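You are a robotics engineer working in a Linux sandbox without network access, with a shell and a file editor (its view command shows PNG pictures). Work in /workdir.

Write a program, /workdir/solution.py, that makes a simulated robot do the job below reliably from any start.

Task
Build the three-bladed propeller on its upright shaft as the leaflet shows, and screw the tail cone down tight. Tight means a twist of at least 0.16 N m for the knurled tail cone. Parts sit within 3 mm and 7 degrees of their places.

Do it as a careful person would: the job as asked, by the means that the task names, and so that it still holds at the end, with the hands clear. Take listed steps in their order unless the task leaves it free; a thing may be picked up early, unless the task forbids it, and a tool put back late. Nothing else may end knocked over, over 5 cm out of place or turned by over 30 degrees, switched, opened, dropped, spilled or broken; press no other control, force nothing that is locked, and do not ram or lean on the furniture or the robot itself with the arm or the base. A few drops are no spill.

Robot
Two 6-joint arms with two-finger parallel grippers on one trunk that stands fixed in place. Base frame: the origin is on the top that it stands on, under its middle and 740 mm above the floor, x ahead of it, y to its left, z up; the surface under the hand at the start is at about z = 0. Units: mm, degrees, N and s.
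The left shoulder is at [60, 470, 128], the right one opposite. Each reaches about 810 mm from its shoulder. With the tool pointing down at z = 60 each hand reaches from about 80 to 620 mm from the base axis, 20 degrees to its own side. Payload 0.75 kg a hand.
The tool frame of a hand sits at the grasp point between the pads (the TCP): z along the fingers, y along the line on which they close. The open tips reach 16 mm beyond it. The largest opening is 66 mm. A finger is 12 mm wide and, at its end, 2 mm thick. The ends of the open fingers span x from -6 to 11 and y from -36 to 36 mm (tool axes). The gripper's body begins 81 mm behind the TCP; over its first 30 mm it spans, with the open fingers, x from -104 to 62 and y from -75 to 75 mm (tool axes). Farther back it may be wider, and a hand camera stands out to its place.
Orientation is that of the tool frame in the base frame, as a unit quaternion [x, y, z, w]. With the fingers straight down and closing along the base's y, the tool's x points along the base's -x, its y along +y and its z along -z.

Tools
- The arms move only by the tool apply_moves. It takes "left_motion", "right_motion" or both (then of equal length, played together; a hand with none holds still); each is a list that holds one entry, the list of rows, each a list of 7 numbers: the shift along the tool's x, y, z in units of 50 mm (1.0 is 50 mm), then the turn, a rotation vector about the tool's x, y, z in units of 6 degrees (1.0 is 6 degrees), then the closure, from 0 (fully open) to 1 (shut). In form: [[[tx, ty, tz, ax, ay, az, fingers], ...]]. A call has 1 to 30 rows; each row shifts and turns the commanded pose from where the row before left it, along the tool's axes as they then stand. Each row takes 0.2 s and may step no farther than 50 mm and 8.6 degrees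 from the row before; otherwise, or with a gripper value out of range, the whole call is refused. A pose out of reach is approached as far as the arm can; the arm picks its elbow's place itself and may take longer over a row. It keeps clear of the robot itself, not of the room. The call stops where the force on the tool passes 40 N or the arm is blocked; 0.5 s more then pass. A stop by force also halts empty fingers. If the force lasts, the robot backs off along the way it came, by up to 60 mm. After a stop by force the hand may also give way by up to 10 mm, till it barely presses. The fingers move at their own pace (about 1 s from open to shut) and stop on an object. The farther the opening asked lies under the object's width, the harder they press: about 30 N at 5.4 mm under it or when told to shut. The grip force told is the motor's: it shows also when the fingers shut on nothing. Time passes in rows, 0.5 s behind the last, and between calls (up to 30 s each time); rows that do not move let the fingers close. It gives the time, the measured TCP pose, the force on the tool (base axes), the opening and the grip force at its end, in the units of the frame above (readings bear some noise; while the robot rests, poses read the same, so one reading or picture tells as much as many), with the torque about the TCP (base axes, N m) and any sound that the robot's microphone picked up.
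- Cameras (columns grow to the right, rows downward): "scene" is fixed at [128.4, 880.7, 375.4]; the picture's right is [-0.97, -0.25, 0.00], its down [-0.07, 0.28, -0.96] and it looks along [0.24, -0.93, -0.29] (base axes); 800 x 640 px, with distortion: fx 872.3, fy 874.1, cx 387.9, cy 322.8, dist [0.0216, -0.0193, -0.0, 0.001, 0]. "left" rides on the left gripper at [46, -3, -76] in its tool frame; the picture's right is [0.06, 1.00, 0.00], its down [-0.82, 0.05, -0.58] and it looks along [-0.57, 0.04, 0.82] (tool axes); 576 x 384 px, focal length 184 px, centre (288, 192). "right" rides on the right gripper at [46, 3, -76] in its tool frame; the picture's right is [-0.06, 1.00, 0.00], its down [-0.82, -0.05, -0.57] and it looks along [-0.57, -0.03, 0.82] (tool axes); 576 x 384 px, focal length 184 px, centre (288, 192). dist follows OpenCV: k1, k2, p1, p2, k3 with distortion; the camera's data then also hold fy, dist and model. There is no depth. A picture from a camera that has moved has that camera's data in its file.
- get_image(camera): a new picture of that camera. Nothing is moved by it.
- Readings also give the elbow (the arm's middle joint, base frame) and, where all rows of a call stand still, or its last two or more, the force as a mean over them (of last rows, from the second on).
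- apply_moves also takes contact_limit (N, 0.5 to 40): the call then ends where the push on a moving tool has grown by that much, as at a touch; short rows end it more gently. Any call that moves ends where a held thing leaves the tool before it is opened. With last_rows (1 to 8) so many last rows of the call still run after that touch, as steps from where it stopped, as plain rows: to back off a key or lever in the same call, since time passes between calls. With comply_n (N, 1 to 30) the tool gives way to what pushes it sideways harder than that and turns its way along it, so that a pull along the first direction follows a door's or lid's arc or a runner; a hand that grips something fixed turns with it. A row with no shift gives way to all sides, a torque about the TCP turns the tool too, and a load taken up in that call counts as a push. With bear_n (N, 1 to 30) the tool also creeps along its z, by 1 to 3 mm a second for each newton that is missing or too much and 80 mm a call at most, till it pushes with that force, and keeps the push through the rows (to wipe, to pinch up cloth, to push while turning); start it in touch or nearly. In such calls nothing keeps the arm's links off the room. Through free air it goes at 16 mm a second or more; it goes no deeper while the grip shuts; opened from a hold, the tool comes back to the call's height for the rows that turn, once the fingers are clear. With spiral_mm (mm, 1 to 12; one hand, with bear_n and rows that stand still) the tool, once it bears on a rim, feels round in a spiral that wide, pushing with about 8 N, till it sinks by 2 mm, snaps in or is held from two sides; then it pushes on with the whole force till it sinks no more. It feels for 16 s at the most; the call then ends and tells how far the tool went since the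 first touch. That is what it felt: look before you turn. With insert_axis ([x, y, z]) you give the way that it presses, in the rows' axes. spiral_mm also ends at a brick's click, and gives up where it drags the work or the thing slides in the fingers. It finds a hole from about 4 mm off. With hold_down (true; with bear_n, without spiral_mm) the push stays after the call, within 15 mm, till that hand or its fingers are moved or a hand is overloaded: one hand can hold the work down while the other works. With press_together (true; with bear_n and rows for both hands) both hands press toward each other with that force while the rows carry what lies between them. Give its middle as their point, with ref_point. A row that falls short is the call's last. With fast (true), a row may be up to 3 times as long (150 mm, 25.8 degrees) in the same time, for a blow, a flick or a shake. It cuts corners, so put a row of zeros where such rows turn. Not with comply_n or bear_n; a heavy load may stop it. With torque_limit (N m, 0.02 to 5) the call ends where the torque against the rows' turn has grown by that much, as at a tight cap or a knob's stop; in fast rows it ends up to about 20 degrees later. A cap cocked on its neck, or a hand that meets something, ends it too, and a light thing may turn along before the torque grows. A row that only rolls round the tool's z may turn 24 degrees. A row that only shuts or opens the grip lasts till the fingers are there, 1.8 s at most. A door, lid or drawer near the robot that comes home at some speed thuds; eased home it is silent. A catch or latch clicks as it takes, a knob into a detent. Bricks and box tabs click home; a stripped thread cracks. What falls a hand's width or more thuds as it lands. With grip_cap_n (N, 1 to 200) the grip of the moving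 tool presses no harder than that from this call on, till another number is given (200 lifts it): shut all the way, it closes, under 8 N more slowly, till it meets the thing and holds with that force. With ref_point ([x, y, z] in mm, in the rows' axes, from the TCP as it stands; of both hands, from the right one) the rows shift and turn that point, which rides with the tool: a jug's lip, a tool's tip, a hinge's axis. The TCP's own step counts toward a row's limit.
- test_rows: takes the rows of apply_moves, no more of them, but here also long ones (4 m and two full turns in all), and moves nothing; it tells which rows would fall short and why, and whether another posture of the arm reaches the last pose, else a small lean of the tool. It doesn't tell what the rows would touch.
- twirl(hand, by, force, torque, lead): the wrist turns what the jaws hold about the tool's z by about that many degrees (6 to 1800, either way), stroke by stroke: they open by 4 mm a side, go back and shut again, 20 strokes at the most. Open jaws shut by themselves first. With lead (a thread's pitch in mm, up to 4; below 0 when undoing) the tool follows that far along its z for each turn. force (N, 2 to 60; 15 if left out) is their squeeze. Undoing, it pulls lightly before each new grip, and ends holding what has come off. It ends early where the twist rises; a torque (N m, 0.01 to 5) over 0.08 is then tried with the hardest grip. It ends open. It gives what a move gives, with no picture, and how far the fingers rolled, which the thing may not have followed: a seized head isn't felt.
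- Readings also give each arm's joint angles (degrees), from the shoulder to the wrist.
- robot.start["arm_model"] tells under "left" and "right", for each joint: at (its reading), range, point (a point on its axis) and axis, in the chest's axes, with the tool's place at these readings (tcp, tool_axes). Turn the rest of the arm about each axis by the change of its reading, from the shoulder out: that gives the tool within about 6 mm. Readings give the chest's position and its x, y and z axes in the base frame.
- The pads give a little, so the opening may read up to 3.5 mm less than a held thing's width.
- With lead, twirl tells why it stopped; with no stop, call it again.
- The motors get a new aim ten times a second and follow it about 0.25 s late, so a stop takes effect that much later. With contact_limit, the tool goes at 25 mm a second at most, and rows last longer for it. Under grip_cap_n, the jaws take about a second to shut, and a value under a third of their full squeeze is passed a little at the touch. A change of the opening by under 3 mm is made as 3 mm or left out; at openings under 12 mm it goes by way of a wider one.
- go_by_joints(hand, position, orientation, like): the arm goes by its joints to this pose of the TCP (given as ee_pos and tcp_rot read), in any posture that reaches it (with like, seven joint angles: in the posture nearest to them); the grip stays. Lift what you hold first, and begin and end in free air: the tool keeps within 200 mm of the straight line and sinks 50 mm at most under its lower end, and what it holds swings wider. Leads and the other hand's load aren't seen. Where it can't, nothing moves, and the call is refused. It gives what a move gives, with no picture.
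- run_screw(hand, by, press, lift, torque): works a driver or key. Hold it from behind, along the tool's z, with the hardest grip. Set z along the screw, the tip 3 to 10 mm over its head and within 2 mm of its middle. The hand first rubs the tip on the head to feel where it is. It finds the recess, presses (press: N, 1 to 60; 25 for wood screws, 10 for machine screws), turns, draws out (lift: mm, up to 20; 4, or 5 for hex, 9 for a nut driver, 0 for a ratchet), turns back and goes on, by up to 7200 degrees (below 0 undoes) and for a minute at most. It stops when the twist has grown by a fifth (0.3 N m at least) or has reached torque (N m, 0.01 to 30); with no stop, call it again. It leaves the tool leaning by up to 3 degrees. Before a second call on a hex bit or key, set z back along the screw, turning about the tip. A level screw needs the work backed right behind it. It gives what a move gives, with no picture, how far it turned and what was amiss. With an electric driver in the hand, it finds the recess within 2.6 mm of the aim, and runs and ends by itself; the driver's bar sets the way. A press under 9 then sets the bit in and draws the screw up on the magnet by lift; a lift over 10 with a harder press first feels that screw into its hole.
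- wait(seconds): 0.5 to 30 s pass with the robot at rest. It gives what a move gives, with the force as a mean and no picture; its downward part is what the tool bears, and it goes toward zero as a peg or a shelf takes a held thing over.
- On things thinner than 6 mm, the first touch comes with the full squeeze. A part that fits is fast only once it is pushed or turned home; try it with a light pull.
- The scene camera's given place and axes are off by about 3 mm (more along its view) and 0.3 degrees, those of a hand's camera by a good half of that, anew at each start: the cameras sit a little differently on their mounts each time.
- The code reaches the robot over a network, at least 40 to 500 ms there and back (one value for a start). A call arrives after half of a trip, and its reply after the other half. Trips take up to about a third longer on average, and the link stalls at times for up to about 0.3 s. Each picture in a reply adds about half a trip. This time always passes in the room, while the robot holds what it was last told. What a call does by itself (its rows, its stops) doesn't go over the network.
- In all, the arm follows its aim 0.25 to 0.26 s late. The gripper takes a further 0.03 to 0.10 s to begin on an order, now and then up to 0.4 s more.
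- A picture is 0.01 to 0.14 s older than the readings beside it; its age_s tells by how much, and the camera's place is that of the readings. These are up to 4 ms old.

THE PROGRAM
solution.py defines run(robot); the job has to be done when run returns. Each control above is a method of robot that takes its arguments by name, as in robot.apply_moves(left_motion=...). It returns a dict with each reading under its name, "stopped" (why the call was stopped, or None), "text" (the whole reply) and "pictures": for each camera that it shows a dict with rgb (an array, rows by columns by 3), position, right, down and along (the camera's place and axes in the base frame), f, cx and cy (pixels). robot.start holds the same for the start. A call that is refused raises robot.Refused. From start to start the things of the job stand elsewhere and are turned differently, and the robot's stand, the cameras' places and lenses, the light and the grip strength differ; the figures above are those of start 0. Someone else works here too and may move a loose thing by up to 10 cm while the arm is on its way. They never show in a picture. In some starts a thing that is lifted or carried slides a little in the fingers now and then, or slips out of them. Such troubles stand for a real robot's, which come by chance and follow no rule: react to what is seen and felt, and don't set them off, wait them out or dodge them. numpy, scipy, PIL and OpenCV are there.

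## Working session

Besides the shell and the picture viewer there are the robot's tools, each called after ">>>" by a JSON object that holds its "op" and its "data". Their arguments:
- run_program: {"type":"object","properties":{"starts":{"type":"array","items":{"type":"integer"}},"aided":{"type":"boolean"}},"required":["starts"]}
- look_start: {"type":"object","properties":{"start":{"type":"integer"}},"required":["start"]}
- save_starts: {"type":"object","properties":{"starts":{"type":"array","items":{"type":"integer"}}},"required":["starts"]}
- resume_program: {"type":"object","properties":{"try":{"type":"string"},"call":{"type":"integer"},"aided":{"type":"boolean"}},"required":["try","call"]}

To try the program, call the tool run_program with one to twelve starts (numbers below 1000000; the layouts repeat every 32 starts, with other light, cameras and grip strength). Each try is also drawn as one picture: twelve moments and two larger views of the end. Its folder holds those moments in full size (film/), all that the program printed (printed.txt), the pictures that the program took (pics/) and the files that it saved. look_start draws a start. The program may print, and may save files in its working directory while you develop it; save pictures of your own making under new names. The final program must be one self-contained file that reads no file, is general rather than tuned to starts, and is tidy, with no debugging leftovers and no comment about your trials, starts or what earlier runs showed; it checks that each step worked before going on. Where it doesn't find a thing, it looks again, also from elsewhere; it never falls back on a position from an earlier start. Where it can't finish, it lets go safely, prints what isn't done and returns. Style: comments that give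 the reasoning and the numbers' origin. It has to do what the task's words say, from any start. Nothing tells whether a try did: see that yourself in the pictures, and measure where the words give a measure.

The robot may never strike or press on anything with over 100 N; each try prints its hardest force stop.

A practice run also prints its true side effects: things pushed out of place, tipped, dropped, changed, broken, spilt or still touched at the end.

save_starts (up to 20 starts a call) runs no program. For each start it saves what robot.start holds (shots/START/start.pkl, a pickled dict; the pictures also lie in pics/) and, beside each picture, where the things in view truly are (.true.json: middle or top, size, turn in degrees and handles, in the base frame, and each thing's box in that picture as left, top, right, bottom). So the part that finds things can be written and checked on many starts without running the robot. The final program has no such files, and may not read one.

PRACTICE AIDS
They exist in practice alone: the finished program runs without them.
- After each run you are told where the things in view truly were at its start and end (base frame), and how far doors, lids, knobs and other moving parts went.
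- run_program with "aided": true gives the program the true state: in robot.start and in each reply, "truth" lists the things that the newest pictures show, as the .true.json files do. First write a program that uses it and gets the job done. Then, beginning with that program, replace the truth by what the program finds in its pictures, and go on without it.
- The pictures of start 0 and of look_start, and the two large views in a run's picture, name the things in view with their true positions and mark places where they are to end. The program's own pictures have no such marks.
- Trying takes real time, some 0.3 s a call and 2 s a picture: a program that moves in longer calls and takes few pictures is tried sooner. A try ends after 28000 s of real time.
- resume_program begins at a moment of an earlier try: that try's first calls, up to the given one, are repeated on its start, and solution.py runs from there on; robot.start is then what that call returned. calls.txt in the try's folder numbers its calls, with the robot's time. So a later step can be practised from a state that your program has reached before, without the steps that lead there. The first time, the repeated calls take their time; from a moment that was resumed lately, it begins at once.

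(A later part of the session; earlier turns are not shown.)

```bash
cd /workdir && cat src/c_arm.py
```

```text
# ---------------------------------------------------------------------------- the arms

# Link lengths and limits follow robot.start['arm_model']. The six joints are waist,
# shoulder, elbow, forearm roll, wrist pitch and wrist roll.
SHOULDERS = {'left': (60, 470, 128), 'right': (60, -470, 128)}
UPPER_ARM, FOREARM, HAND = (59.54, 0, 300.03), 300, 199.75
JOINT_AXES = (2, 1, 1, 2, 1, 2)
LEVERS = ((0, 0, 0), UPPER_ARM, (0, 0, FOREARM), (0, 0, 0), (0, 0, 0), (0, 0, HAND))
DOWN = turn(1, 180)  # fingers down, closing along y
# Friction keeps a moving joint this far behind its aim. The shoulder, which bears the
# most, lags three times as much when it lifts (negative way) as when it lowers.
LAG_FORWARD = np.array([.1, .4, .3, .25, .2, .15])
LAG_BACKWARD = np.array([.1, 1.4, .3, .25, .2, .15])
WIDEST = 33  # half the largest opening
TIP, TIP_MIDDLE = 16, 3.5  # the fingertips' z, and the x of their middle


def links(side, joints):
    """The frame of each joint and, last, of the tool."""
    frames, T = [], shift(*SHOULDERS[side])
    for axis, angle, lever in zip(JOINT_AXES, np.moveaxis(joints, -1, 0), LEVERS):
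        frames.append(T @ turn(axis, angle))
        T = frames[-1] @ shift(*lever)
    return np.array([*frames, T])


def tool_pose(side, joints):
    return links(side, joints)[-1]


def joints_for(side, T):
    """Elbow-up joint angles for a tool pose; the elbow is straight if it is out of reach."""
    x, y, z = np.moveaxis(T[..., :3, 3] - HAND * T[..., :3, 2] - SHOULDERS[side], -1, 0)
    upper, kink = np.hypot(*UPPER_ARM[::2]), np.arctan2(*UPPER_ARM[::2])
    waist, radius = np.arctan2(y, x) / DEG, np.hypot(x, y)
    cosine = (radius ** 2 + z ** 2 - upper ** 2 - FOREARM ** 2) / (2 * upper * FOREARM)
    bend = np.arccos(np.clip(cosine, -1, 1))
    lean = np.arctan2(radius, z) - np.arctan2(FOREARM * np.sin(bend),
                                              upper + FOREARM * np.cos(bend))
    W = turn(1, -(lean + bend) / DEG) @ turn(2, -waist) @ T
    return np.stack([waist * DEG, lean - kink, bend + kink,
                     np.arctan2(W[..., 1, 2], W[..., 0, 2]),
                     np.arccos(np.clip(W[..., 2, 2], -1, 1)),
                     np.arctan2(W[..., 2, 1], -W[..., 2, 0])], -1) / DEG


def joint_motions(side, joints, point=(0, 0, 0)):
    """The step of a tool point for a degree of each joint (columns), and the torque
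    (N m) that the arm's weight puts on each joint, with guessed masses."""
    frames = links(side, joints)
    pivots = frames[:6, ..., :3, 3]
    axes = np.array([frames[i, ..., :3, axis] for i, axis in enumerate(JOINT_AXES)])
    levers = (frames[-1] @ (*point, 1))[..., :3] - pivots
    motions = np.concatenate([np.cross(axes, levers) * DEG, axes], -1)
    torques = np.zeros(pivots.shape[:-1])
    for newtons, centre, last in ((8, pivots[1:3].mean(0), 1), (9, pivots[2:4].mean(0), 2),
                                  (10, (frames[-1] @ (-15, 0, -120, 1))[..., :3], 5)):
        moments = np.cross(centre - pivots, (0, 0, -newtons / 1000))
        torques[:last + 1] += (moments * axes).sum(-1)[:last + 1]
    return np.moveaxis(motions, 0, -1), np.moveaxis(torques, 0, -1)


def finger_solids(half):
    """The tapering end and the broad base of the finger on the +y side."""
    return [np.vstack([box((-1.5, 8.45), (half, half + 1.6), (TIP,)),
                       box((-18, 18), (half + 4.6, half + 21.6), (-30,))]),
            np.vstack([box((-20, 20), (half + 3.5, half + 23), (-30,)),
                       box((-29, 32), (half + 4, half + 27), (-48, -62))])]


def both(solids):
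    return [solid * (1, side, 1) for solid in solids for side in (1, -1)]


# Rail, hand camera, the housing opposite it and the wrist, each 4 mm larger than life.
BODY = [box((-29, 29), (-79, 79), (-109, -77)), box((0, 68), (-22, 22), (-109, -68)),
        box((-126, 0), (-30, 30), (-154, -94)), box((-49, 49), (-49, 49), (-240, -109))]


class Drift:
    """Learns how far an arm's true pose lies from the one it reads.

    A Gaussian process over the joints: a shift of the base, an offset and a sag under
    weight in each joint, and a small smooth rest. The spreads are those met in pictures.
    """
    PARAMETERS = spread(6, 6, 1.5, 1, 1, 1, 2, 1, 2.5, .01, .15, .2, .5, .4, .3)
    REST = spread(.7, .7, .7, .2, .2, .2)
    PLAY = spread(.3, .3, .3, .1, .1, .1)
    SCALE = np.array([20, 20, 20, 25, 25, 70])

    def __init__(self, side):
        self.side = side
        self.joints, self.features = np.zeros((0, 6)), np.zeros((0, 15))
        self.errors, self.noise, self.inverse = np.zeros(0), np.zeros((0, 0)), np.zeros((0, 0))

    def _features(self, joints):
        motions, torques = joint_motions(self.side, joints)
        base = np.broadcast_to(np.eye(6, 3), motions.shape[:-1] + (3,))
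        return np.concatenate([base, motions, motions * torques[..., None, :]], -1)

    def _near(self, joints):
        return np.exp(-length((joints[..., None, :] - self.joints) / self.SCALE) ** 2 / 2)

    def _kernel(self, joints, features):
        return (features @ self.PARAMETERS @ self.features.T
                + np.kron(self._near(joints), self.REST))

    def error(self, joints):
        """The step from the read pose to the true one."""
        weights = self.inverse @ self.errors
        return (self._features(joints) @ (self.PARAMETERS @ self.features.T @ weights)
                + self._near(joints) @ weights.reshape(-1, 6) @ self.REST)

    def doubt(self, joints):
        """The covariance of that step."""
        features = self._features(joints)
        kernel = self._kernel(joints[None], features)
        return (features @ self.PARAMETERS @ features.T + self.REST + self.PLAY
                - kernel @ self.inverse @ kernel.T)

    def learn(self, joints, error, covariance):
        self.joints = np.vstack([self.joints, joints])
        self.features = np.vstack([self.features, self._features(joints)])
        self.errors = np.r_[self.errors, error]
        self.noise = np.pad(self.noise, (0, 6))
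        self.noise[-6:, -6:] = covariance + self.PLAY
        self.inverse = np.linalg.inv(self._kernel(self.joints, self.features) + self.noise)


class Arm:
    """One arm with its gripper and camera. Poses given to it are true ones."""

    def __init__(self, robot, side):
        self.robot, self.side = robot, side
        self.note(robot.start)
        self.aim = self.read  # rows count from the last commanded pose
        self.closure, self.load = 0., None
        self.given_mount = invert(self.read) @ camera_pose(robot.start['pictures'][side])
        self.mount, self.gain = self.given_mount, np.ones(3)
        self.drift = Drift(side)
        self.trim = np.zeros(6)
        self.play = np.zeros(6)  # what the last picture showed beyond the drift
        self.barred = np.zeros((0, 6))  # postures that the robot has refused

    def note(self, reply):
        self.read = frame(Rotation.from_quat(reply[self.side + '_tcp_rot']).as_matrix(),
                          reply[self.side + '_ee_pos'])
        self.half = reply[self.side + '_grip_width'] / 2
        self.force = np.array(reply[self.side + '_wrist_force'])
        self.twist = -self.read[:3, 2] @ reply[self.side + '_torque']  # against tightening

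    @property
    def joints(self):
        return joints_for(self.side, self.read)

    @property
    def pose(self):
        return nudge(self.read, self.drift.error(self.joints) + self.play)

    @property
    def push(self):
        """The force against the waist's swing and against the shoulder's way down. Friction
        reads as up to 30 N along the arm's reach, but as only 3 and 6 N in these."""
        ways = joint_motions(self.side, self.joints)[0][:3, :2].T
        return -ways @ self.force / length(ways)

    @property
    def resting(self):
        return self.push[1] > 9

    @property
    def touching(self):
        return (abs(self.push) > (5, 9)).any() or length(self.force) > 31

    def joints_at(self, pose):
        """The joint readings at which the tool truly has this pose."""
        joints = joints_for(self.side, pose)
        for _ in range(2):
            joints = joints_for(self.side, nudge(pose, -self.drift.error(joints) - self.play))
        return joints

    def motion(self, rows):
        """Shifts and turns in tool axes, in the form and units that the robot takes."""
        return {self.side + '_motion': [
            [[float(v) for v in (*row[:3] / 50, *row[3:] / 6, self.closure)] for row in rows]]}

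    def allowed(self, pose):
        """Asks whether the robot, which keeps clear of itself, would go 5 mm beyond this
        pose. If not, the posture is barred from then on."""
        joints = self.joints_at(pose @ shift(z=5))
        aims = [self.aim, *tool_pose(self.side, np.linspace(self.joints, joints, 13)[1:])]
        rows = [gap(np.eye(4), invert(a) @ b) for a, b in zip(aims, aims[1:])]
        try:
            if 'short' not in self.robot.test_rows(**self.motion(rows))['text']:
                return True
        except self.robot.Refused:  # too long a way to be tested
            return True
        self.barred = np.vstack([self.barred, self.joints_at(pose)])
        return False

    def play_rows(self, rows, **limits):
        """Plays the rows; returns why the call stopped, if it did."""
        try:
            reply = self.robot.apply_moves(**self.motion(rows), **limits)
        except self.robot.Refused as refusal:
            self.aim = self.read
            raise Trouble(str(refusal)) from refusal
        self.note(reply)
        if reply['stopped']:
            self.aim = self.read
        return reply['stopped']

    def send(self, aims):
        """Plays the aims as rows of at most 50 mm and 8.6 degrees, 30 to a call."""
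        rows = []
        for aim in aims:
            start, step = self.aim, gap(self.aim, aim)
            count = int(max(length(step[:3]) / 48, length(step[3:]) / 8.4)) + 1
            for i in range(1, count + 1):
                row = invert(self.aim) @ nudge(start, step * i / count)
                self.aim = nudge(start, step * i / count)
                rows.append(gap(np.eye(4), row))
        for first in range(0, len(rows), 30):
            stopped = self.play_rows(rows[first:first + 30])
            if stopped:
                raise Trouble(stopped.split(';')[0])

    def drive(self, path, dwell=2, free=True):
        """Follows joint angles, aiming ahead by the lag; at rest it aims at the end,
        toward which the joints go on creeping. free says that nothing holds the hand back."""
        path = np.array(path)
        steps = np.diff(np.vstack([self.joints, path]), axis=0)
        if abs(steps).max() > 90:
            raise Trouble('the wrist is at the end of its range')
        way = np.clip(steps / .2, -1, 1)
        ahead = path + way * np.where(way > 0, LAG_FORWARD, LAG_BACKWARD)
        self.send(tool_pose(self.side, [*ahead, *[ahead[-1]] * dwell, path[-1]] + self.trim))
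        short = gap(self.read, self.aim)
        free = free and not self.touching
        if free and (length(short[:2]) > 8 or abs(short[2]) > 19 or length(short[3:]) > 3):
            # More than friction explains: the robot has cut the rows short to keep clear
            # of itself, and counts the next ones from where it is.
            self.aim = tool_pose(self.side, self.joints + self.trim)
        elif free:  # the hand's weight pulls each joint a little off its aim
            self.trim = np.clip(self.trim + .5 * (path[-1] - self.joints), -1, 1)

    def catch_up(self):
        """With each push, the pose from which the robot counts its rows strays a little from
        the aim kept here. Over several long moves that shows, while friction evens out."""
        if not self.touching:
            self.aim = shift(*-.25 * gap(self.read, self.aim)[:3]) @ self.aim

    def line(self, goal, pace=8, free=True):
        """Goes straight to a pose, at pace mm a row."""
        start = self.pose
        step = gap(start, goal)
        count = int(max(length(step[:3]) / pace, length(step[3:]) / 5)) + 1
        shares = np.arange(1, count + 1)[:, None] / count
        self.drive(self.joints_at(nudge(np.array([start] * count), shares * step)), free=free)

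    def settle(self, goal, point=(0, 0, TIP), across=.6, height=1.5, rounds=8):
        """Works a tool point onto its place. The big joints slip in steps of 2 mm or so,
        so the light wrist, which turns a third of a degree for a mm, takes up the rest."""
        tolerance = np.array([across, across, height, 1.5, 1.5, .8])
        if (abs(gap(self.pose, goal, point)) > (5, 5, 6, 2.5, 2.5, 10)).any():
            self.line(goal, 5)
        for _ in range(rounds):
            miss = gap(self.pose, goal, point) / tolerance
            if max(length(miss[:2]), abs(miss[2]), length(miss[3:5]), abs(miss[5])) < 1:
                return True
            if self.resting and miss[2] < 0:
                break
            motions = joint_motions(self.side, self.joints, point)[0] / tolerance[:, None]
            effort = np.diag([2, 1.5, 1.5, .2, .2, .1])
            change = np.linalg.solve(motions.T @ motions + effort ** 2, motions.T @ miss)
            self.drive([self.joints + change], dwell=3)
        return False

    def sink(self, degrees):
        """Aims the shoulder alone this much lower. The shaft's top is about level with
        the shoulder, so that goes straight down, and no other joint slips meanwhile."""
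        aim = joints_for(self.side, self.aim)
        self.send(tool_pose(self.side, aim + np.outer((.5, 1, 1), (0, degrees, 0, 0, 0, 0))))

    def lift(self, height):
        """Goes up by the shoulder alone, which works at any reach."""
        start = self.joints
        by = height / joint_motions(self.side, start)[0][2, 1]
        self.drive(start + np.outer(np.linspace(0, by, int(height / 6) + 2)[1:], np.eye(6)[1]))

    def wiggle(self):
        """Swings the fingertips round a small circle, twice. One degree is 3.5 mm, of
        which friction swallows half."""
        phase = np.linspace(0, 4 * np.pi, 21)
        swing = np.outer(np.sin(phase), np.eye(6)[3]) + np.outer(np.cos(phase), np.eye(6)[4])
        swing *= np.minimum(1, 2.5 * np.sin(phase / 4))[:, None]
        self.send(tool_pose(self.side, joints_for(self.side, self.aim) + swing))

    def feel_for_hole(self):
        """Presses straight down and lets the robot's own spiral search for the bore."""
        self.play_rows(np.zeros((3, 6)), bear_n=5, spiral_mm=5,
                       insert_axis=(-self.pose[2, :3]).tolist())
        self.aim = self.read

    def roll(self, to, pace=23, **limits):
        """Turns the last joint alone toward this angle, at pace degrees a row, in one call.
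        Returns whether it was stopped."""
        by = np.clip(to - joints_for(self.side, self.aim)[5], -30 * pace, 30 * pace)
        count = min(int(abs(by) / pace) + 1, 30)
        self.aim = self.aim @ turn(2, by)
        return bool(self.play_rows(np.tile((0, 0, 0, 0, 0, by / count), (count, 1)), **limits))

    def ease(self):
        """Takes the strain off, so that the hand doesn't spring away when it lets go."""
        self.send([tool_pose(self.side, self.joints + self.trim)])

    def grip(self, half):
        """Sets half the opening; 0 shuts with the full squeeze."""
        closure = float(np.clip(1 - half / WIDEST, 0, 1))
        if closure != self.closure:
            self.closure = closure
            self.send([self.aim] * 3)

    def picture(self):
        """A new picture; it also tells where the joints have crept to meanwhile."""
        picture = self.robot.get_image(camera=self.side)['pictures'][self.side]
        self.read = camera_pose(picture) @ invert(self.given_mount)
        return picture

    def calibrate(self, pictures):
        """Finds the camera's true place, which is up to 2 mm off, from the open fingers,
        and a first colour balance from their nearly neutral black."""
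        corners = np.concatenate([p['rgb'][335:380, columns].reshape(-1, 3) for p in pictures
                                  for columns in (slice(10, 60), slice(-60, -10))])
        black = np.median(corners, 0) + 1.
        self.gain = black[1] / black * np.exp([.02, 0, -.08])
        fingers = Shape(both(finger_solids(self.half)[:1]), step=1,
                        keep=lambda p: p[:, 2] > -24)
        targets = [Target(View(p, self.given_mount, self.gain), fingers, np.eye(4),
                          ('black', 'not black')) for p in pictures]
        about = self.given_mount[:3, 3]
        step, _, _ = fit(targets, about, spread(2, 2, 2, .11, .11, .11),
                         (5, 4, 2.5, 1.5, 1, .7, .7))
        self.mount = invert(nudge(np.eye(4), step, about)) @ self.given_mount

    def view(self, picture):
        """The picture at the pose that the drift predicts, with the fingers masked."""
        read = camera_pose(picture) @ invert(self.given_mount)
        joints = joints_for(self.side, read)
        tool = nudge(read, self.drift.error(joints))
        view = View(picture, tool @ self.mount, self.gain)
        view.read, view.joints = read, joints
        view.cover(both(finger_solids(self.half)), tool)
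        return view

    def locate(self, view, landmarks):
        """Corrects the view's pose by the landmarks in it, and learns from that."""
        covariance = self.drift.doubt(view.joints)
        tool = nudge(view.read, self.drift.error(view.joints))
        view.pose = tool @ self.mount
        doubt = np.sqrt(np.trace(covariance[:3, :3])) + 3 * np.sqrt(np.trace(covariance[3:, 3:]))
        blurs = [b for b in (12, 9, 6, 4) if b < doubt] + [2.5, 1.5, 1, .7]
        step = np.zeros(6)
        if len(blurs) > 4:  # only the big two-coloured outlines are safe from far off
            step = fit(landmarks[:2], tool[:3, 3], covariance, blurs[:-2])[0]
        prior = covariance + spread(.4, .4, .4, .1, .1, .1)
        rough = nudge(np.eye(4), step, tool[:3, 3])
        moved = [Target(view, t.shape, rough @ t.pose, t.sides,
                        [(shape, rough @ pose) for shape, pose in t.blockers])
                 for t in landmarks]
        step, share, information = fit(moved, tool[:3, 3], prior, blurs[-4:])
        self.play = np.zeros(6)
        if share < .4:
            return False
        true = invert(nudge(rough, step, tool[:3, 3])) @ tool
        view.pose = true @ self.mount
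        noise = np.linalg.inv(information + spread(*[1 / 30] * 3, *[1 / 10] * 3))
        self.drift.learn(view.joints, gap(view.read, true), noise)
        self.play = gap(view.read, true) - self.drift.error(view.joints)
        return True
```

```bash
cd /workdir && cat src/d_bench.py
```

```text
# ---------------------------------------------------------------------- the work place

class Part:
    def __init__(self, kind, pose, score=0.):
        self.kind, self.pose, self.score = kind, pose, score
        self.fitted = False  # on the shaft or a dowel
        self.home = False  # seen to sit there as it should
        self.in_hand = None  # its pose in the tool's axes while it is held
        self.anchor = None  # the same, as it was when taken or after its last slide
        self.mishaps = []  # the arm and its pose at each pick that failed

    @property
    def shape(self):
        return SHAPES[self.kind]

    @property
    def middle(self):
        return carry(self.pose, self.shape.middle)


def rim(xs, ys, heights):
    corners = box(xs, ys, (0,))[[0, 1, 3, 2]]
    line = np.vstack([np.linspace(a, b, int(length(b - a) / 4))
                      for a, b in zip(corners, np.roll(corners, 1, 0))])
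    return np.vstack([line + (0, 0, z) for z in heights])


BOARD_EDGE = rim(BOARD_X, BOARD_Y, (BOARD_TOP,))
FIXTURE_POINTS = np.vstack([rim(*[(-BLOCK_HALF, BLOCK_HALF)] * 2, (BLOCK_TOP, 25)),
                            STEELWORK.skin(), STANDS.skin(3)])
# The trunk and the pedestals of the arms, as far out as test_rows keeps a hand from them.
ROBOT_POINTS = np.vstack([
    lathe([(60, 10), (60, 30), (60, 50), (50, 70), (45, 90), (40, 110), (30, 140)], 40),
    *(lathe([(118, 10), (118, 35), (112, 60), (100, 85), (82, 105), (70, 130), (70, 170)],
            48, at[:2]) for at in SHOULDERS.values())])
HAND_PLANES = np.array([np.resize(planes_of(solid), (12, 4))
                        for solid in (*finger_solids(0), *BODY)])
AROUND_BLOCK = Shape([box(*[(-BLOCK_HALF - 10, BLOCK_HALF + 10)] * 2, (0, BLOCK_TOP + 4))],
                     step=50)
SILL = 592  # from the board's middle, as it is first found, to the window sill on the right


class Bench:
    """What is known of the table: the board, the leaflet and the parts."""

    def __init__(self):
        # Until they are seen: where they would be most in the way.
        self.board, self.sill = shift(300, 80), 80 - SILL
        self.leaflet = np.array([0, 460.])  # its foot is at x = slope * y + offset
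        self.parts = []

    @property
    def stack(self):
        return [part for part in self.parts if part.fitted]

    def ground(self, points, inset=0, stands=False):
        """The height of what is fixed under each point."""
        x, y, _ = np.moveaxis(carry(invert(self.board), points), -1, 0)
        tops = [(BOARD_TOP, np.maximum(abs(x - np.mean(BOARD_X)) - np.ptp(BOARD_X) / 2,
                                       abs(y) - BOARD_Y[1])),
                (BLOCK_TOP, np.maximum(abs(x), abs(y)) - BLOCK_HALF)]
        if stands:
            tops += [(24, np.maximum(abs(x - px) - 11, abs(y - py) - 9)) for px, py in PEGS]
            tops += [(18, np.hypot(x - RING[0], y - RING[1]) - 18),
                     (20, np.hypot(x - WASHER_POST[0], y - WASHER_POST[1]) - 8)]
        return np.max([top * (outside < -inset) for top, outside in tops], 0)

    def before_leaflet(self, points):
        """The distance of each point in front of the leaflet's face."""
        x, y, z = np.moveaxis(points, -1, 0)
        return (np.polyval(self.leaflet, y) + z * LEAFLET_RUN / LEAFLET_TOP - x) * .89

    def let_down(self, kind, pose):
        """The pose lowered or raised till the part touches what is under it."""
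        points = carry(pose, SKINS[kind][::3])
        return shift(z=(self.ground(points, 1.5, True) - points[:, 2]).max()) @ pose

    def obstacles(self, but=(), rims=True):
        """Points on everything that stands up from the flat tops."""
        return np.vstack([carry(self.board, FIXTURE_POINTS), ROBOT_POINTS,
                          *[carry(self.board, BOARD_EDGE)] * rims,
                          *(carry(p.pose, SKINS[p.kind]) for p in self.parts
                            if p not in but and p.in_hand is None)])

    def headroom(self, poses, half):
        """The hand's clearance from the flat tops and the leaflet. A fingertip that
        grazes a top does no harm on an arm this soft, so that counts 3 mm more."""
        corners = carry(poses, np.vstack([*both(finger_solids(half)), *BODY]))
        return np.minimum(corners[..., 2] - self.ground(corners) + 3,
                          self.before_leaflet(corners) - 2).min(-1)

    @staticmethod
    def elbowroom(pose, half, points):
        """The hand's clearance from these points, up to 30 mm."""
        local = carry(invert(pose), points)
        local[:, 1] = abs(local[:, 1])
        local = local[(local[:, 2] < 46) & (local[:, 1] < 110) & (abs(local[:, 0] + 30) < 130)]
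        planes = HAND_PLANES.copy()
        planes[:2, :, 3] -= planes[:2, :, 1] * half
        return (planes[..., :3] @ local.T + planes[..., 3:]).max(1).min(initial=30)

    def room(self, poses, half, points):
        return np.minimum(self.headroom(poses, half),
                          [self.elbowroom(pose, half, points) for pose in poses])

    def strain(self, arm, joints):
        """A cost that grows toward the ends of the joints' ranges; infinite beyond them."""
        waist, shoulder, elbow, twist, pitch, roll = np.moveaxis(joints, -1, 0)
        base = SHOULDERS[arm.side]
        # A nearly straight elbow loses its hold on the reach, a straight wrist on the roll.
        cost = (ramp(elbow, 45, 24) ** 2 * 6 + ramp(elbow, 140, 165) ** 2 * 6
                + ramp(pitch, 108, 122) ** 2 * 4 + ramp(pitch, 35, 15) ** 2 * 4
                + ramp(abs(roll), 150, 169) ** 2 * 4 + (twist / 70) ** 2)
        valid = ((24 < elbow) & (elbow < 165) & (15 < pitch) & (pitch < 122)
                 & (abs(roll) < 169) & (abs(twist) < 110) & (shoulder < 65))
        valid &= (length((joints[..., None, :] - arm.barred) / (10, 10, 6, 20, 15, 40)) > 1).all(-1)
        # The robot refuses to bring the forearm within some 100 mm of its trunk.
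        reach = length((links(arm.side, joints)[3, ..., :3, 3] - base)[..., :2])
        way = np.stack([np.cos(waist * DEG), np.sin(waist * DEG)], -1)
        nearest = np.clip(-way @ base[:2], 0, reach)
        valid &= length(base[:2] + way * nearest[..., None]) > 110
        if arm.side == 'right':  # leaning back swings the upper arm's top toward the sill
            lean = UPPER_ARM[2] * np.sin(shoulder * DEG) - 25
            valid &= base[1] + lean * np.sin(waist * DEG) - 40 * np.cos(waist * DEG) > self.sill
        return np.where(valid, cost, np.inf)

    def landmarks(self, view):
        """The fixed shapes to be sought in a view; the two plainest come first."""
        block = [(BLOCK, self.board)]
        return [Target(view, BOARD, self.board, ('wood', 'green'), block),
                Target(view, BLOCK, self.board, ('blue', 'not blue'), [(STEELWORK, self.board)]),
                Target(view, STEELWORK, self.board, ('not blue', 'blue')),
                Target(view, STANDS, self.board, None, block),
                Target(view, BOARD_RIM, self.board, None, block)]

    def find_board(self, views):
        """Places the board by the block, the one blue square of its size on the table."""
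        grid = np.stack(np.mgrid[60:560:4, -400:400:4, BLOCK_TOP:BLOCK_TOP + 1], -1)[:, :, 0]
        blue = cv2.blur(mosaic(views, 'blue', grid), (28, 28))
        found = blue.max() > .35  # the propeller hides up to half of it
        if found:
            self.board = shift(*grid[blue > blue.max() - .02].mean(0)[:2])
        return found

    def follow_board(self, views):
        """Finds the board's place and heading anew, and shifts what is on it along."""
        before = self.board
        riders = [part for part in self.parts if self.ground(part.middle) > 0]
        if not self.find_board(views):
            raise Trouble('the blue block is not to be seen')
        rough = self.board

        def fitted(heading):
            self.board = rough @ turn(2, heading)
            step, share, _ = fit([t for view in views for t in self.landmarks(view)[:2]],
                                 rough[:3, 3], spread(10, 10, .01, .01, .01, 5),
                                 (9, 6, 4, 2.5, 1.5, 1))
            return share, nudge(self.board, step)

        self.board = best_of(map(fitted, range(-30, 31, 10)))[1]
        for part in riders:
            part.pose = self.board @ invert(before) @ part.pose

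    def stray_area(self, view):
        """The area (square mm) that tells that the board has been moved: blue beside the
        block, and the green table where the board should be."""
        grid = np.stack(np.mgrid[-200:201:4, -268:269:4, BOARD_TOP:BOARD_TOP + 1], -1)
        points = carry(self.board, grid.reshape(-1, 3))
        rays = view.eye - points
        # Far or slanting rays would strike too far from where they seem to.
        points = points[view.shows(points) & (length(rays) < np.minimum(350, 2.4 * rays[:, 2]))]
        if not len(points):
            return 0
        back, pixels = invert(self.board), view.project(points)
        beside = ~AROUND_BLOCK.hides(carry(back, points), carry(back, view.eye))
        blue = (sample(view.colour('blue'), pixels) > .8) & beside
        green = (sample(view.colour('green'), pixels) > .8) & (self.ground(points, 10) > 0)
        return 16 * (blue | green).sum()

    def find_leaflet(self, views):
        """Fits a line to the foot of the leaflet, where white paper begins."""
        x, y = self.board[:2, 3]
        grid = np.stack(np.mgrid[x + 155:x + 300:2, y - 280:y + 340:10, 0:1], -1)[:, :, 0]
        paper = cv2.blur(mosaic(views, 'steel', grid), (1, 7)) > .5
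        foot = grid[paper.argmax(0), np.arange(paper.shape[1])][paper.sum(0) > 12]
        if len(foot) > 10:
            slopes = np.tan(np.arange(-12, 12.1, .5) * DEG)
            offsets = foot[:, 0] - np.outer(slopes, foot[:, 1])
            middles = np.median(offsets, 1)
            best = np.minimum(abs(offsets - middles[:, None]), 5).sum(1).argmin()
            self.leaflet = np.array([slopes[best], middles[best] - 1])

    def cover_leaflet(self, view):
        """Masks the leaflet, whose drawings have the parts' colours."""
        pixels = np.stack(np.meshgrid(*map(np.arange, view.free.shape[::-1])), -1)
        view.free &= self.before_leaflet(view.on_level(pixels, 0)) > 0


def mosaic(views, colour, grid):
    """A colour's share at each point of a level grid, as a mean over the views."""
    total, weight = 0, 1e-6
    for view in views:
        pixels, depth = view.project(grid), view.depth(grid)
        share = sample(view.free, pixels) * (depth > 50) * (300 / length(grid - view.eye)) ** 4
        total, weight = total + share * sample(view.colour(colour), pixels), weight + share
    return np.float32(total / weight)
```

```bash
cd /workdir && cat src/d_plan.py src/e_job.py
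```

```text
# ---------------------------------------------------------------------------- planning

class Grips:
    """The ways to hold one kind of part, as tool poses in its axes.

    The fingertips reach one of the depths beyond the point at height z on the part's
    axis; the shallower ones hold less well. The hand spins about that axis, tilts about
    the closing line and may come from another side. half is half the width held. A part
    that the pads straighten as they shut can be approached askew by one of the slants.
    """

    def __init__(self, half, z, depths, spins, tilts, symmetries, sides=(0,), slants=(0,),
                 axis=TIP_MIDDLE):
        ways = list(itertools.product(depths, spins, tilts, sides))
        self.half, self.point, self.symmetries = half, (0, 0, z), symmetries
        self.poses = np.array([shift(z=z) @ turn(0, side) @ turn(2, spin) @ turn(1, tilt) @ DOWN
                               @ shift(-TIP_MIDDLE if tilt else -axis, 0, depth - TIP)
                               for depth, spin, tilt, side in ways])
        self.costs = np.array([.8 * (depths[0] - depth) for depth, *_ in ways])
        self.approaches = np.concatenate([symmetries @ turn(0, slant) for slant in slants])
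        self.approach_costs = np.repeat((np.array(slants) / 11) ** 2, len(symmetries))


ROUND, THIRDS = turn(2, np.arange(0, 360, 10)), turn(2, (0, 120, 240))
GRIPS = {
    'bearing': Grips(10.9, 18, (7, 3), (0,), range(-110, 111, 10), ROUND),
    'washer': Grips(16, 2, (6.5, 4, 1.5), (0,), range(-40, 41, 10), ROUND),
    'dowelled half': Grips(26, 7, (4.5,), range(0, 120, 10), range(-30, 31, 10), THIRDS),
    # Deeper fingers would land on the hub beside the root. From the side, the root can
    # only be taken to a better place.
    'vane': Grips(8, 0, (1.4, -2.2), (0, 180), range(-30, 31, 10), turn(0, (0, 180)),
                  sides=(0, 90), slants=(0, -12, 12, -24, 24)),
    # The fingers have to come down between the blades.
    'toothed half': Grips(26, 10, (6,), (2, 62), range(-30, 31, 10), THIRDS),
    # The cone is screwed on about the tool's z, so its axis has to lie there.
    'cone': Grips(16, 8.5, (6, 2.5), (0,), range(-130, 131, 10), ROUND, axis=.5),
}
GRIPS['vane'].costs += GRIPS['vane'].poses[:, 0, 0] > 0  # the blade would hide the hub
# How parts rest on a flat top when they don't stand.
LYING = {'vane': turn(1, 9) @ turn(0, -16), 'bearing': turn(1, 103), 'cone': turn(1, 106)}
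SPARE, NARROW = 6.5, 3  # the gap between an open finger and the part; where room is short
BACK_OFF = 45  # the hand pauses this far before a part, which its camera then sees well
DETOUR = 5  # the cost of setting a part down and taking it anew


def tightness(room):
    """The cost of having only this much room (mm) around the hand. The soft arm gives way
    to what it brushes, so that is left as a last resort."""
    return np.where(room > -2, 6 * ramp(room, 8, 1) ** 2 + 24 * ramp(room, 1, -2), np.inf)


def opening(bench, kind, pose, points):
    """The cost of getting the fingers round a part between these points, and the gap
    that they should leave on either side of it."""
    options = []
    for spare, cost in ((SPARE, 0), (NARROW, 2)):
        if not options or options[0][0] > cost:
            room = bench.elbowroom(pose, GRIPS[kind].half + spare, points)
            options.append((cost + tightness(room), spare))
    return min(options)


def rate(bench, arm, part, places, grips=None, rise=0, extras=0, seated=False):
    """For each grip, the least cost of holding the part at one of the places, and that
    place. rise is how far the part has to come down to it; without, it is picked there."""
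    ways = GRIPS[part.kind]
    grips = ways.poses if grips is None else grips
    poses = places[None] @ grips[:, None]
    lean = angle_between(poses[..., :3, 2], -UP)
    costs = np.where(lean < 62, (lean / 33) ** 2 + extras, np.inf)
    some = poses[np.isfinite(costs)]
    joints = arm.joints_at(some)
    away = arm.joints_at(shift(z=rise) @ some if rise else some @ shift(z=-BACK_OFF))
    strain = np.maximum(bench.strain(arm, joints), bench.strain(arm, away))
    strain[abs(joints - away).max(-1) > 40] = np.inf  # the wrist would flip on the way
    winding = abs(joints[:, 5] - arm.joints[5]) / 400  # tips the scales between equals
    costs[np.isfinite(costs)] += (strain + winding
                                  + tightness(bench.headroom(some, ways.half + SPARE)))
    points = bench.obstacles(but=[part, *(bench.stack if seated else ())])
    points = points[length(points - places[0, :3, 3]) < 260]
    best, chosen = np.full(len(grips), np.inf), np.zeros(len(grips), int)
    for i, row in enumerate(costs):
        for j in np.argsort(row):
            if row[j] >= best[i]:
                break
            cost = row[j] + opening(bench, part.kind, poses[i, j], points)[0]
            if cost < best[i]:
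                best[i], chosen[i] = cost, j
    return best, places[chosen]


def rate_seats(bench, arm, part, seats, grips=None):
    ways = GRIPS[part.kind]
    places = np.concatenate([seat @ ways.symmetries for seat in seats])
    rise = SHAFT_TOP + 12 - seats[0][2, 3]
    costs, places = rate(bench, arm, part, places, grips, rise, seated=True)
    if part.kind == 'cone':
        grips = ways.poses if grips is None else grips
        costs[angle_between(grips[:, :3, 2], -UP) > 9] = np.inf
    return costs, places


def rate_rest(bench, arm, part, rest, grips=None):
    """Rates setting the part down at a resting pose. Let go within 25 degrees of
    upright, the cone and the bearing right themselves: they topple only beyond 48. A
    vane that is let go on the edge of its blade falls flat."""
    symmetries = GRIPS[part.kind].symmetries
    axis, leans = 1, (0,)
    if part.kind in ('cone', 'bearing') and rest[2, 2] > .99:
        leans = (0, -8, 8, -16, 16, -24, 24)
    elif part.kind == 'vane':
        axis, leans = 0, (0, -20, 20, -40)
    places = np.concatenate([shift(z=16 * abs(np.sin(lean * DEG))) @ rest @ symmetries
                             @ turn(axis, lean) for lean in leans])
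    extras = np.repeat((np.array(leans) / 14) ** 2, len(symmetries))
    return rate(bench, arm, part, places, grips, 40, extras)


def free_spots(bench, part):
    """Two free spots that both arms reach, and one that is handy for each arm. Near the
    block they are best, as the camera finds its landmarks there."""
    grid = np.stack(np.mgrid[110:480:10, -300:301:10, 0:1], -1).reshape(-1, 3).astype(float)
    radius = 50 if part.kind == 'vane' else 32
    under = bench.ground(grid[:, None] + lathe([(radius, 0)], 12))
    room = np.minimum(KDTree(bench.obstacles([part], rims=False)[:, :2]).query(grid[:, :2])[0],
                      bench.before_leaflet(grid) - 60) - radius
    room[(np.ptp(under, axis=1) > 0) | (under[:, 0] > BOARD_TOP) | (room < 4)
         | (abs(grid[:, 1] - bench.board[1, 3]) > BOARD_Y[1])] = -np.inf
    reaches = [length((grid - at)[:, :2]) for at in SHOULDERS.values()]
    shared = np.maximum(np.max(reaches, 0) - 520, 0)
    remote = np.maximum(length(grid - bench.board[:3, 3]) - 140, 0)
    spots = []
    for stretch in (shared, shared, *(abs(reach - 430) for reach in reaches)):
        worth = np.minimum(room, 35) - stretch / 3 - remote / 4
        if np.isfinite(worth.max()):
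            spots.append(grid[worth.argmax()])
            room[length(grid - spots[-1]) < 60] = -np.inf
    if not spots:
        raise Trouble(f'there is no room to set the {part.kind} down')
    return spots


def resting_places(bench, part, attitudes=None):
    """Poses in which the part can be left; by default those in which it lies still."""
    if attitudes is None:
        attitudes = [np.eye(4)] * (part.kind != 'vane')
        if 'half' in part.kind:
            attitudes = turn(2, (0, 30, 60, 90))
        elif part.kind in LYING:
            attitudes += [turn(2, heading) @ LYING[part.kind] for heading in range(0, 360, 30)]
    return [bench.let_down(part.kind, shift(*spot - carry(A, part.shape.middle)) @ A)
            for spot in free_spots(bench, part) for A in attitudes]


class Plan:
    """An arm takes a part with a grip, which is the tool's pose in the part's axes."""

    def __init__(self, cost, arm, part, grip):
        self.cost, self.arm, self.part, self.grip = cost, arm, part, grip

    @property
    def goal(self):
        return self.part.pose @ self.grip


class Planner:
    """Finds the cheapest way of a part to a seat. Where no one grip does it all, the part
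    is handed to the other arm, turned or stood up by way of one or two rests."""

    def __init__(self, bench, arms, part, seats):
        self.bench, self.arms, self.part, self.seats = bench, arms, part, seats
        self.ways = GRIPS[part.kind]
        self.seating = np.array([rate_seats(bench, arm, part, seats)[0] for arm in arms])

    def picking(self, pose):
        """Per arm and grip: the cost of picking the part up, and the tool's pose for it."""
        costs, places = zip(*(rate(self.bench, arm, self.part, pose @ self.ways.approaches,
                                   extras=self.ways.approach_costs) for arm in self.arms))
        return np.array(costs) + self.ways.costs, np.array(places) @ self.ways.poses

    def detours(self):
        """The rests, the cost from each on, and per rest, arm and grip the cost by way of it."""
        rests = resting_places(self.bench, self.part)
        picks = np.array([self.picking(rest)[0] for rest in rests])
        puts = DETOUR + np.array([[rate_rest(self.bench, arm, self.part, rest)[0]
                                   for arm in self.arms] for rest in rests])
        onward = (picks + self.seating).min((1, 2))
        onward = np.minimum(onward, (picks + (puts + onward[:, None, None]).min(0)).min((1, 2)))
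        return rests, onward, puts + onward[:, None, None]

    def pick(self, arms):
        """The best way for one of these arms to take the part from where it lies."""
        first, goals = self.picking(self.part.pose)
        first[[arm not in arms for arm in self.arms]] = np.inf
        for arm, goal in self.part.mishaps:  # a way like one that has failed costs more
            which = self.arms.index(arm)
            apart = length(goals[which, :, :3, 1:3] - goal[:3, 1:3]).sum(1)
            first[which] += 4 * np.exp(-(apart / .4) ** 2)
        totals = first + self.seating
        if totals.min() > DETOUR + 2 and np.isfinite(first.min()):
            totals = np.minimum(totals, first + self.detours[2].min(0))
        which, grip = np.unravel_index(totals.argmin(), totals.shape)
        return Plan(totals.min(), self.arms[which], self.part,
                    invert(self.part.pose) @ goals[which, grip])

    def allowed_pick(self, arm):
        """The arm's best way that the robot allows, or None."""
        for _ in range(12):
            plan = self.pick([arm])
            if not np.isfinite(plan.cost):
                break
            if arm.allowed(plan.goal):
                return plan
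        return None

    def rest(self, arm):
        """Where the arm should leave the part that it holds; None if it can seat it."""
        grip = invert(self.part.in_hand)[None]
        seating = rate_seats(self.bench, arm, self.part, self.seats, grip)[0][0]
        if seating < DETOUR + 4:
            return None
        rests, onward, _ = self.detours
        costs = DETOUR + np.minimum(onward, 100) + [
            rate_rest(self.bench, arm, self.part, rest, grip)[0][0] for rest in rests]
        if seating <= costs.min() + 3 and np.isfinite(seating):
            return None
        if not np.isfinite(costs.min()):
            raise Trouble(f'no way to set the {self.part.kind} down')
        return rests[costs.argmin()]


# ------------------------------------------------------------------- moving and seeing

# Tool places (x, distance from the middle line, pitch) from which the camera covers the
# table in three strips; it sees little more than 30 degrees fore and aft.
SURVEY = np.array([(420, 270, -10), (420, 80, -10), (330, 70, 0), (250, 60, 20),
                   (290, 220, 28), (360, 270, 5)])
# Added to those in turn while a part stays missing, to look behind things and farther out.
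OTHER_SURVEYS = ((0, 0, 0), (20, 70, 8), (-40, 25, 5), (30, 160, 0))
SURVEY_HEIGHT = 200
PARKED = (444, 402, 230)
STOCK = {'bearing': 1, 'washer': 1, 'dowelled half': 1, 'vane': 3, 'toothed half': 1,
         'cone': 1}  # in the leaflet's order


class Scout:
    """Moves the hands about the table and keeps track of what lies on it."""

    def __init__(self, robot):
        self.bench = Bench()
        self.arms = [Arm(robot, side) for side in SHOULDERS]
        self.disproved = []  # kinds and places at which a close look found nothing
        self.stray_limit = 1000  # square mm; see Bench.stray_area

    def travel(self, arm, joints):
        """Goes to these joint angles by the lowest arc that keeps clear of everything."""
        points = self.bench.obstacles()
        start, load, best = arm.joints, arm.load, None
        if load is not None:
            bounds = box(*zip(load.shape.hull.min(0), load.shape.hull.max(0)))
            load_planes = planes_of(carry(load.in_hand, bounds))
        for lift, fold in ((0, 0), (4, 0), (8, 0), (12, 3), (18, 6), (24, 12), (32, 20)):
            t = np.linspace(0, 1, 21)[:, None]
            arc = np.minimum(1, 5 * np.minimum(t, 1 - t)) * (0, -lift, fold, 0, 0, 0)
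            path = start + t * (joints - start) + arc
            poses = nudge(tool_pose(arm.side, path), arm.drift.error(path))
            room = self.bench.room(poses, arm.half, points)
            if load is not None:
                corners = carry(poses @ load.in_hand, load.shape.hull)
                room = np.minimum.reduce([
                    room, (corners[..., 2] - self.bench.ground(corners)).min(1),
                    self.bench.before_leaflet(corners).min(1),
                    [(carry(invert(T), points) @ load_planes[:, :3].T
                      + load_planes[:, 3]).max(1).min() for T in poses]])
            # The arm sags and lags by over a centimetre on its way, less near the ends.
            away = np.minimum(*(length(poses[:, :3, 3] - poses[end, :3, 3]) for end in (0, -1)))
            spare = (room - np.minimum(20, min(room[0], room[-1], 10) - 1 + away / 4)).min()
            if best is None or spare > best[0]:
                best = spare, path, poses
            if spare >= 0:
                break
        _, path, poses = best
        steps = np.array([gap(a, b) for a, b in zip(poses, poses[1:])])
        rows = np.r_[0, np.maximum(length(steps[:, :3]) / 30, length(steps[:, 3:]) / 7).cumsum()]
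        at = np.linspace(0, rows[-1], int(rows[-1]) + 2)[1:]
        arm.play = np.zeros(6)
        arm.drive(np.array([np.interp(at, rows, q) for q in path.T]).T)
        arm.catch_up()

    def go(self, arm, pose):
        self.travel(arm, arm.joints_at(pose))

    def park(self, arm):
        x, y, z = PARKED
        place = shift(x, y * np.sign(SHOULDERS[arm.side][1]), z)
        if length(arm.read[:3, 3] - place[:3, 3]) > 30:
            self.travel(arm, joints_for(arm.side, place @ DOWN))

    def make_way(self, arm):
        """Only one hand is over the table at a time."""
        for other in self.arms:
            if other is not arm:
                self.park(other)

    def sweep(self, arm, take, offset):
        """Takes pictures of the arm's half of the table."""
        pictures = []
        self.make_way(arm)
        if arm.load is None:
            arm.grip(WIDEST)
        for x, y, pitch in SURVEY + offset:
            place = shift(x, y * np.sign(SHOULDERS[arm.side][1]), SURVEY_HEIGHT)
            self.travel(arm, joints_for(arm.side, place @ DOWN @ turn(1, pitch)))
            pictures.append(take(arm))
        return pictures

    def first_survey(self):
        """Calibrates both cameras and finds the board, the leaflet and the parts."""
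        for offset in OTHER_SURVEYS:
            pictures = {arm: self.sweep(arm, Arm.picture, offset) for arm in self.arms}
            for arm in self.arms:
                arm.calibrate(pictures[arm])
            if self.bench.find_board([arm.view(p) for arm in self.arms for p in pictures[arm]]):
                break
        else:
            raise Trouble('the blue block is not to be seen')
        self.bench.sill = self.bench.board[1, 3] - SILL
        views = []
        for arm in self.arms:
            self.balance(arm, pictures[arm])
            own = [arm.view(p) for p in pictures[arm]]
            # The views nearest the block go first, while the drift is still unknown.
            for view in sorted(own, key=lambda v: length(v.eye - self.bench.board[:3, 3])):
                arm.locate(view, self.bench.landmarks(view))
            views += own
        self.bench.find_leaflet(views)
        for view in views:
            self.bench.cover_leaflet(view)
        self.take_stock(views)

    def balance(self, arm, pictures):
        """Sets the camera's colour balance by the board's wood."""
        grid = np.stack(np.mgrid[-80:130:6, -250:250:6, BOARD_TOP:BOARD_TOP + 1], -1)
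        points = carry(self.bench.board, grid.reshape(-1, 3))
        wood = []
        for view in map(arm.view, pictures):
            pixels = sample(view.raw, view.project(points))[view.shows(points)]
            wood.append(pixels[pixels.max(1) < 250] + 1.)
        wood = np.concatenate(wood)
        arm.gain = np.exp((.17, 0, -.3) - np.median(np.log(wood / wood[:, 1:2]), 0))

    def survey(self, number):
        """Finds the loose parts anew, from other places for each number."""
        offset = OTHER_SURVEYS[number % len(OTHER_SURVEYS)]
        arms = sorted(self.arms, key=lambda arm: abs(arm.read[1, 3]))  # the nearer one first
        self.take_stock([view for arm in arms for view in self.sweep(arm, self.look, offset)])

    def spots(self, views, colour):
        """Places where several square centimetres have a part's colour, largest first."""
        found = []
        for view in views:
            mask = np.uint8(view.colour(colour) > .5) & view.free
            if colour == 'brass':  # sheen would cut a blade in two
                mask = cv2.morphologyEx(mask, cv2.MORPH_CLOSE, np.ones((9, 9), np.uint8))
            mask = cv2.morphologyEx(mask, cv2.MORPH_OPEN, np.ones((4, 4), np.uint8))
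            _, _, stats, centres = cv2.connectedComponentsWithStats(mask)
            for pixels, centre in zip(stats[1:, cv2.CC_STAT_AREA], centres[1:]):
                spot = view.on_level(centre, self.bench.ground(view.on_level(centre, 20)) + 12)
                area = pixels * (view.depth(spot) / view.focal) ** 2
                on_robot = length((ROBOT_POINTS - spot)[:, :2]).min() < 20 or spot[0] < 50
                if (100 < area < 6000 and length(spot - view.eye) < 420 and not on_robot
                        and self.bench.before_leaflet(spot) > 0):
                    found.append((area, spot))
        spots = []
        for _, spot in sorted(found, key=lambda f: -f[0]):
            if all(length(spot - other) > 25 for other in spots):
                spots.append(spot)
        return spots

    def take_stock(self, views):
        """Tells the loose parts apart and shares the places out among them."""
        before, parts = self.bench.parts, self.bench.stack
        wanted = [k for k in STOCK if sum(p.kind == k for p in parts) < STOCK[k]]
        for view in views:
            view.cover(STEELWORK.solids, self.bench.board)
            for part in parts:
                view.cover(part.shape.solids, part.pose, 3)
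        guesses = []
        for colour in dict.fromkeys(COLOURS[kind] for kind in wanted):
            for spot in self.spots(views, colour)[:10]:
                around = spot + box((-25, 0, 25), (-25, 0, 25), (0,))
                near = sorted((v for v in views if v.shows(around).sum() > 3),
                              key=lambda v: length(spot - v.eye) / v.shows(around).mean() ** 2)
                for kind in wanted:
                    if near and COLOURS[kind] == colour:
                        score, pose = recognise(near[:3], kind, spot, self.bench.let_down)
                        guess = Part(kind, pose, score)
                        guess.score -= .2 * sum(k == kind and length(at - guess.middle) < 25
                                                for k, at in self.disproved)
                        guesses.append(guess)
        for guess in sorted(guesses, key=lambda g: -g.score):
            if (sum(p.kind == guess.kind for p in parts) < STOCK[guess.kind]
                    and guess.score > CONVINCING[guess.kind] - .2
                    and all(length(p.middle - guess.middle) > 26 for p in parts)):
                guess.mishaps = [mishap for p in before for mishap in p.mishaps
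                                 if p.kind == guess.kind and length(p.middle - guess.middle) < 25]
                parts.append(guess)
        self.bench.parts = parts

    def look(self, arm):
        """A picture that also corrects the hand's pose."""
        view = arm.view(arm.picture())
        free, tool = view.free, view.pose @ invert(arm.mount)
        for part in self.bench.parts:
            if part.in_hand is None or part is arm.load:
                view.cover(part.shape.solids,
                           part.pose if part.in_hand is None else tool @ part.in_hand, 3)
        self.bench.cover_leaflet(view)
        if self.bench.stray_area(view) > self.stray_limit:
            self.seek_board(arm)
            raise Trouble('the board is not where it was')
        arm.locate(view, self.bench.landmarks(view))
        view.free = free
        self.bench.cover_leaflet(view)
        return view

    def seek_board(self, arm):
        """Goes straight up, as the shaft may now be anywhere, and looks for the block."""
        before = self.bench.board
        if arm.pose[2, 3] < SURVEY_HEIGHT - 10:
            arm.line(shift(z=SURVEY_HEIGHT - arm.pose[2, 3]) @ arm.pose, 10)
        self.bench.follow_board([arm.view(p) for p in self.sweep(arm, Arm.picture, 0)])
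        if length(gap(before, self.bench.board)) < 5:  # something else has those colours
            self.stray_limit *= 2

    def rate_lookouts(self, arm, poses):
        room = self.bench.room(poses, arm.half, self.bench.obstacles())
        return self.bench.strain(arm, arm.joints_at(poses)) + tightness(room - 12)

    def look_around(self, arm, pose, count=1):
        """Views from the pose and from count places beside it. Those tell depth, and the
        lower ones look in at 40 degrees, from where the hub's teeth show."""
        offsets = ((75, 0, 5), (0, 100, -5), (0, -100, -5), (0, 70, -40), (0, -70, -40))
        asides = np.array([pose @ shift(*offset) for offset in offsets])
        costs = self.rate_lookouts(arm, asides) + (0, 0, 0, 5, 5)
        views = []
        for place in [asides[i] for i in costs.argsort()[:count] if costs[i] < np.inf] + [pose]:
            self.go(arm, place)
            views.insert(0, self.look(arm))
        return views

    def look_at(self, point, count):
        """Close views of a point, by the arm that gets there with the most ease."""
        ways = list(itertools.product(range(0, 360, 30), (0, 20, 40), (55, 90, 140)))
        poses = np.array([shift(*point) @ turn(2, heading) @ turn(1, -lean) @ DOWN
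                          @ shift(z=-distance) for heading, lean, distance in ways])
        costs = np.array([self.rate_lookouts(arm, poses)
                          + length(arm.joints_at(poses) - arm.joints) / 80
                          + length(arm.pose[:3, 3] - point) / 100 for arm in self.arms])
        costs += [lean / 30 + distance / 25 for _, lean, distance in ways]
        if not np.isfinite(costs.min()):
            raise Trouble('a part lies where no hand gets near it')
        which, way = np.unravel_index(costs.argmin(), costs.shape)
        self.make_way(self.arms[which])
        self.arms[which].grip(WIDEST)
        return self.look_around(self.arms[which], poses[way], count)

    def sight(self, part, views):
        """Measures anew how a loose part lies."""
        kind = part.kind

        def fitted(step):
            pose, share = refine(views, kind, shift(*step) @ part.pose, spread(2, 2, 2, 6, 6, 6))
            return merit(views, kind, pose, share, self.bench.let_down), pose

        # A cone that mirrors the table can escape the stencils.
        steps = (-8, 0, 8) if kind == 'cone' else (0,)
        score, pose = best_of([*map(fitted, box(steps, steps, (0,))),
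                               recognise(views, kind, part.middle, self.bench.let_down)])
        if score < CONVINCING[kind]:
            self.disproved.append((kind, part.middle))
            raise Trouble(f'the {kind} is not where it was')
        if kind == 'cone' and angle_between(pose[:3, 2], UP) < 10:
            # From above it barely shows, so it helps to know that it stands flat.
            pose, _ = refine(views, kind, self.bench.let_down(kind, shift(*pose[:3, 3])),
                             spread(2, 2, .3, .3, .3, .1))
        part.pose, part.score = pose, score

    def gauge(self, arm, pressed=False):
        """Measures how the held part sits in the fingers, where it may slide and pivot."""
        part, view = arm.load, self.look(arm)
        if arm.half < GRIPS[part.kind].half - 3:
            raise Trouble(f'the {part.kind} has slipped')
        least = .6 * min(part.score, CONVINCING[part.kind])
        pose, view.pose = view.pose, arm.mount
        blockers = [(STEELWORK, arm.mount @ invert(pose) @ self.bench.board)]
        part.in_hand, part.score, part.anchor = find_in_hand(
            view, part.kind, part.anchor, GRIPS[part.kind].point, arm.pose[2, :3], pressed,
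            blockers)
        view.pose = pose
        # No slide or pivot explains the picture, and it isn't that the shaft hides the part.
        if part.score < least and not (pressed or part.fitted):
            raise Trouble(f'the {part.kind} hangs askew in the fingers')
        return view
```

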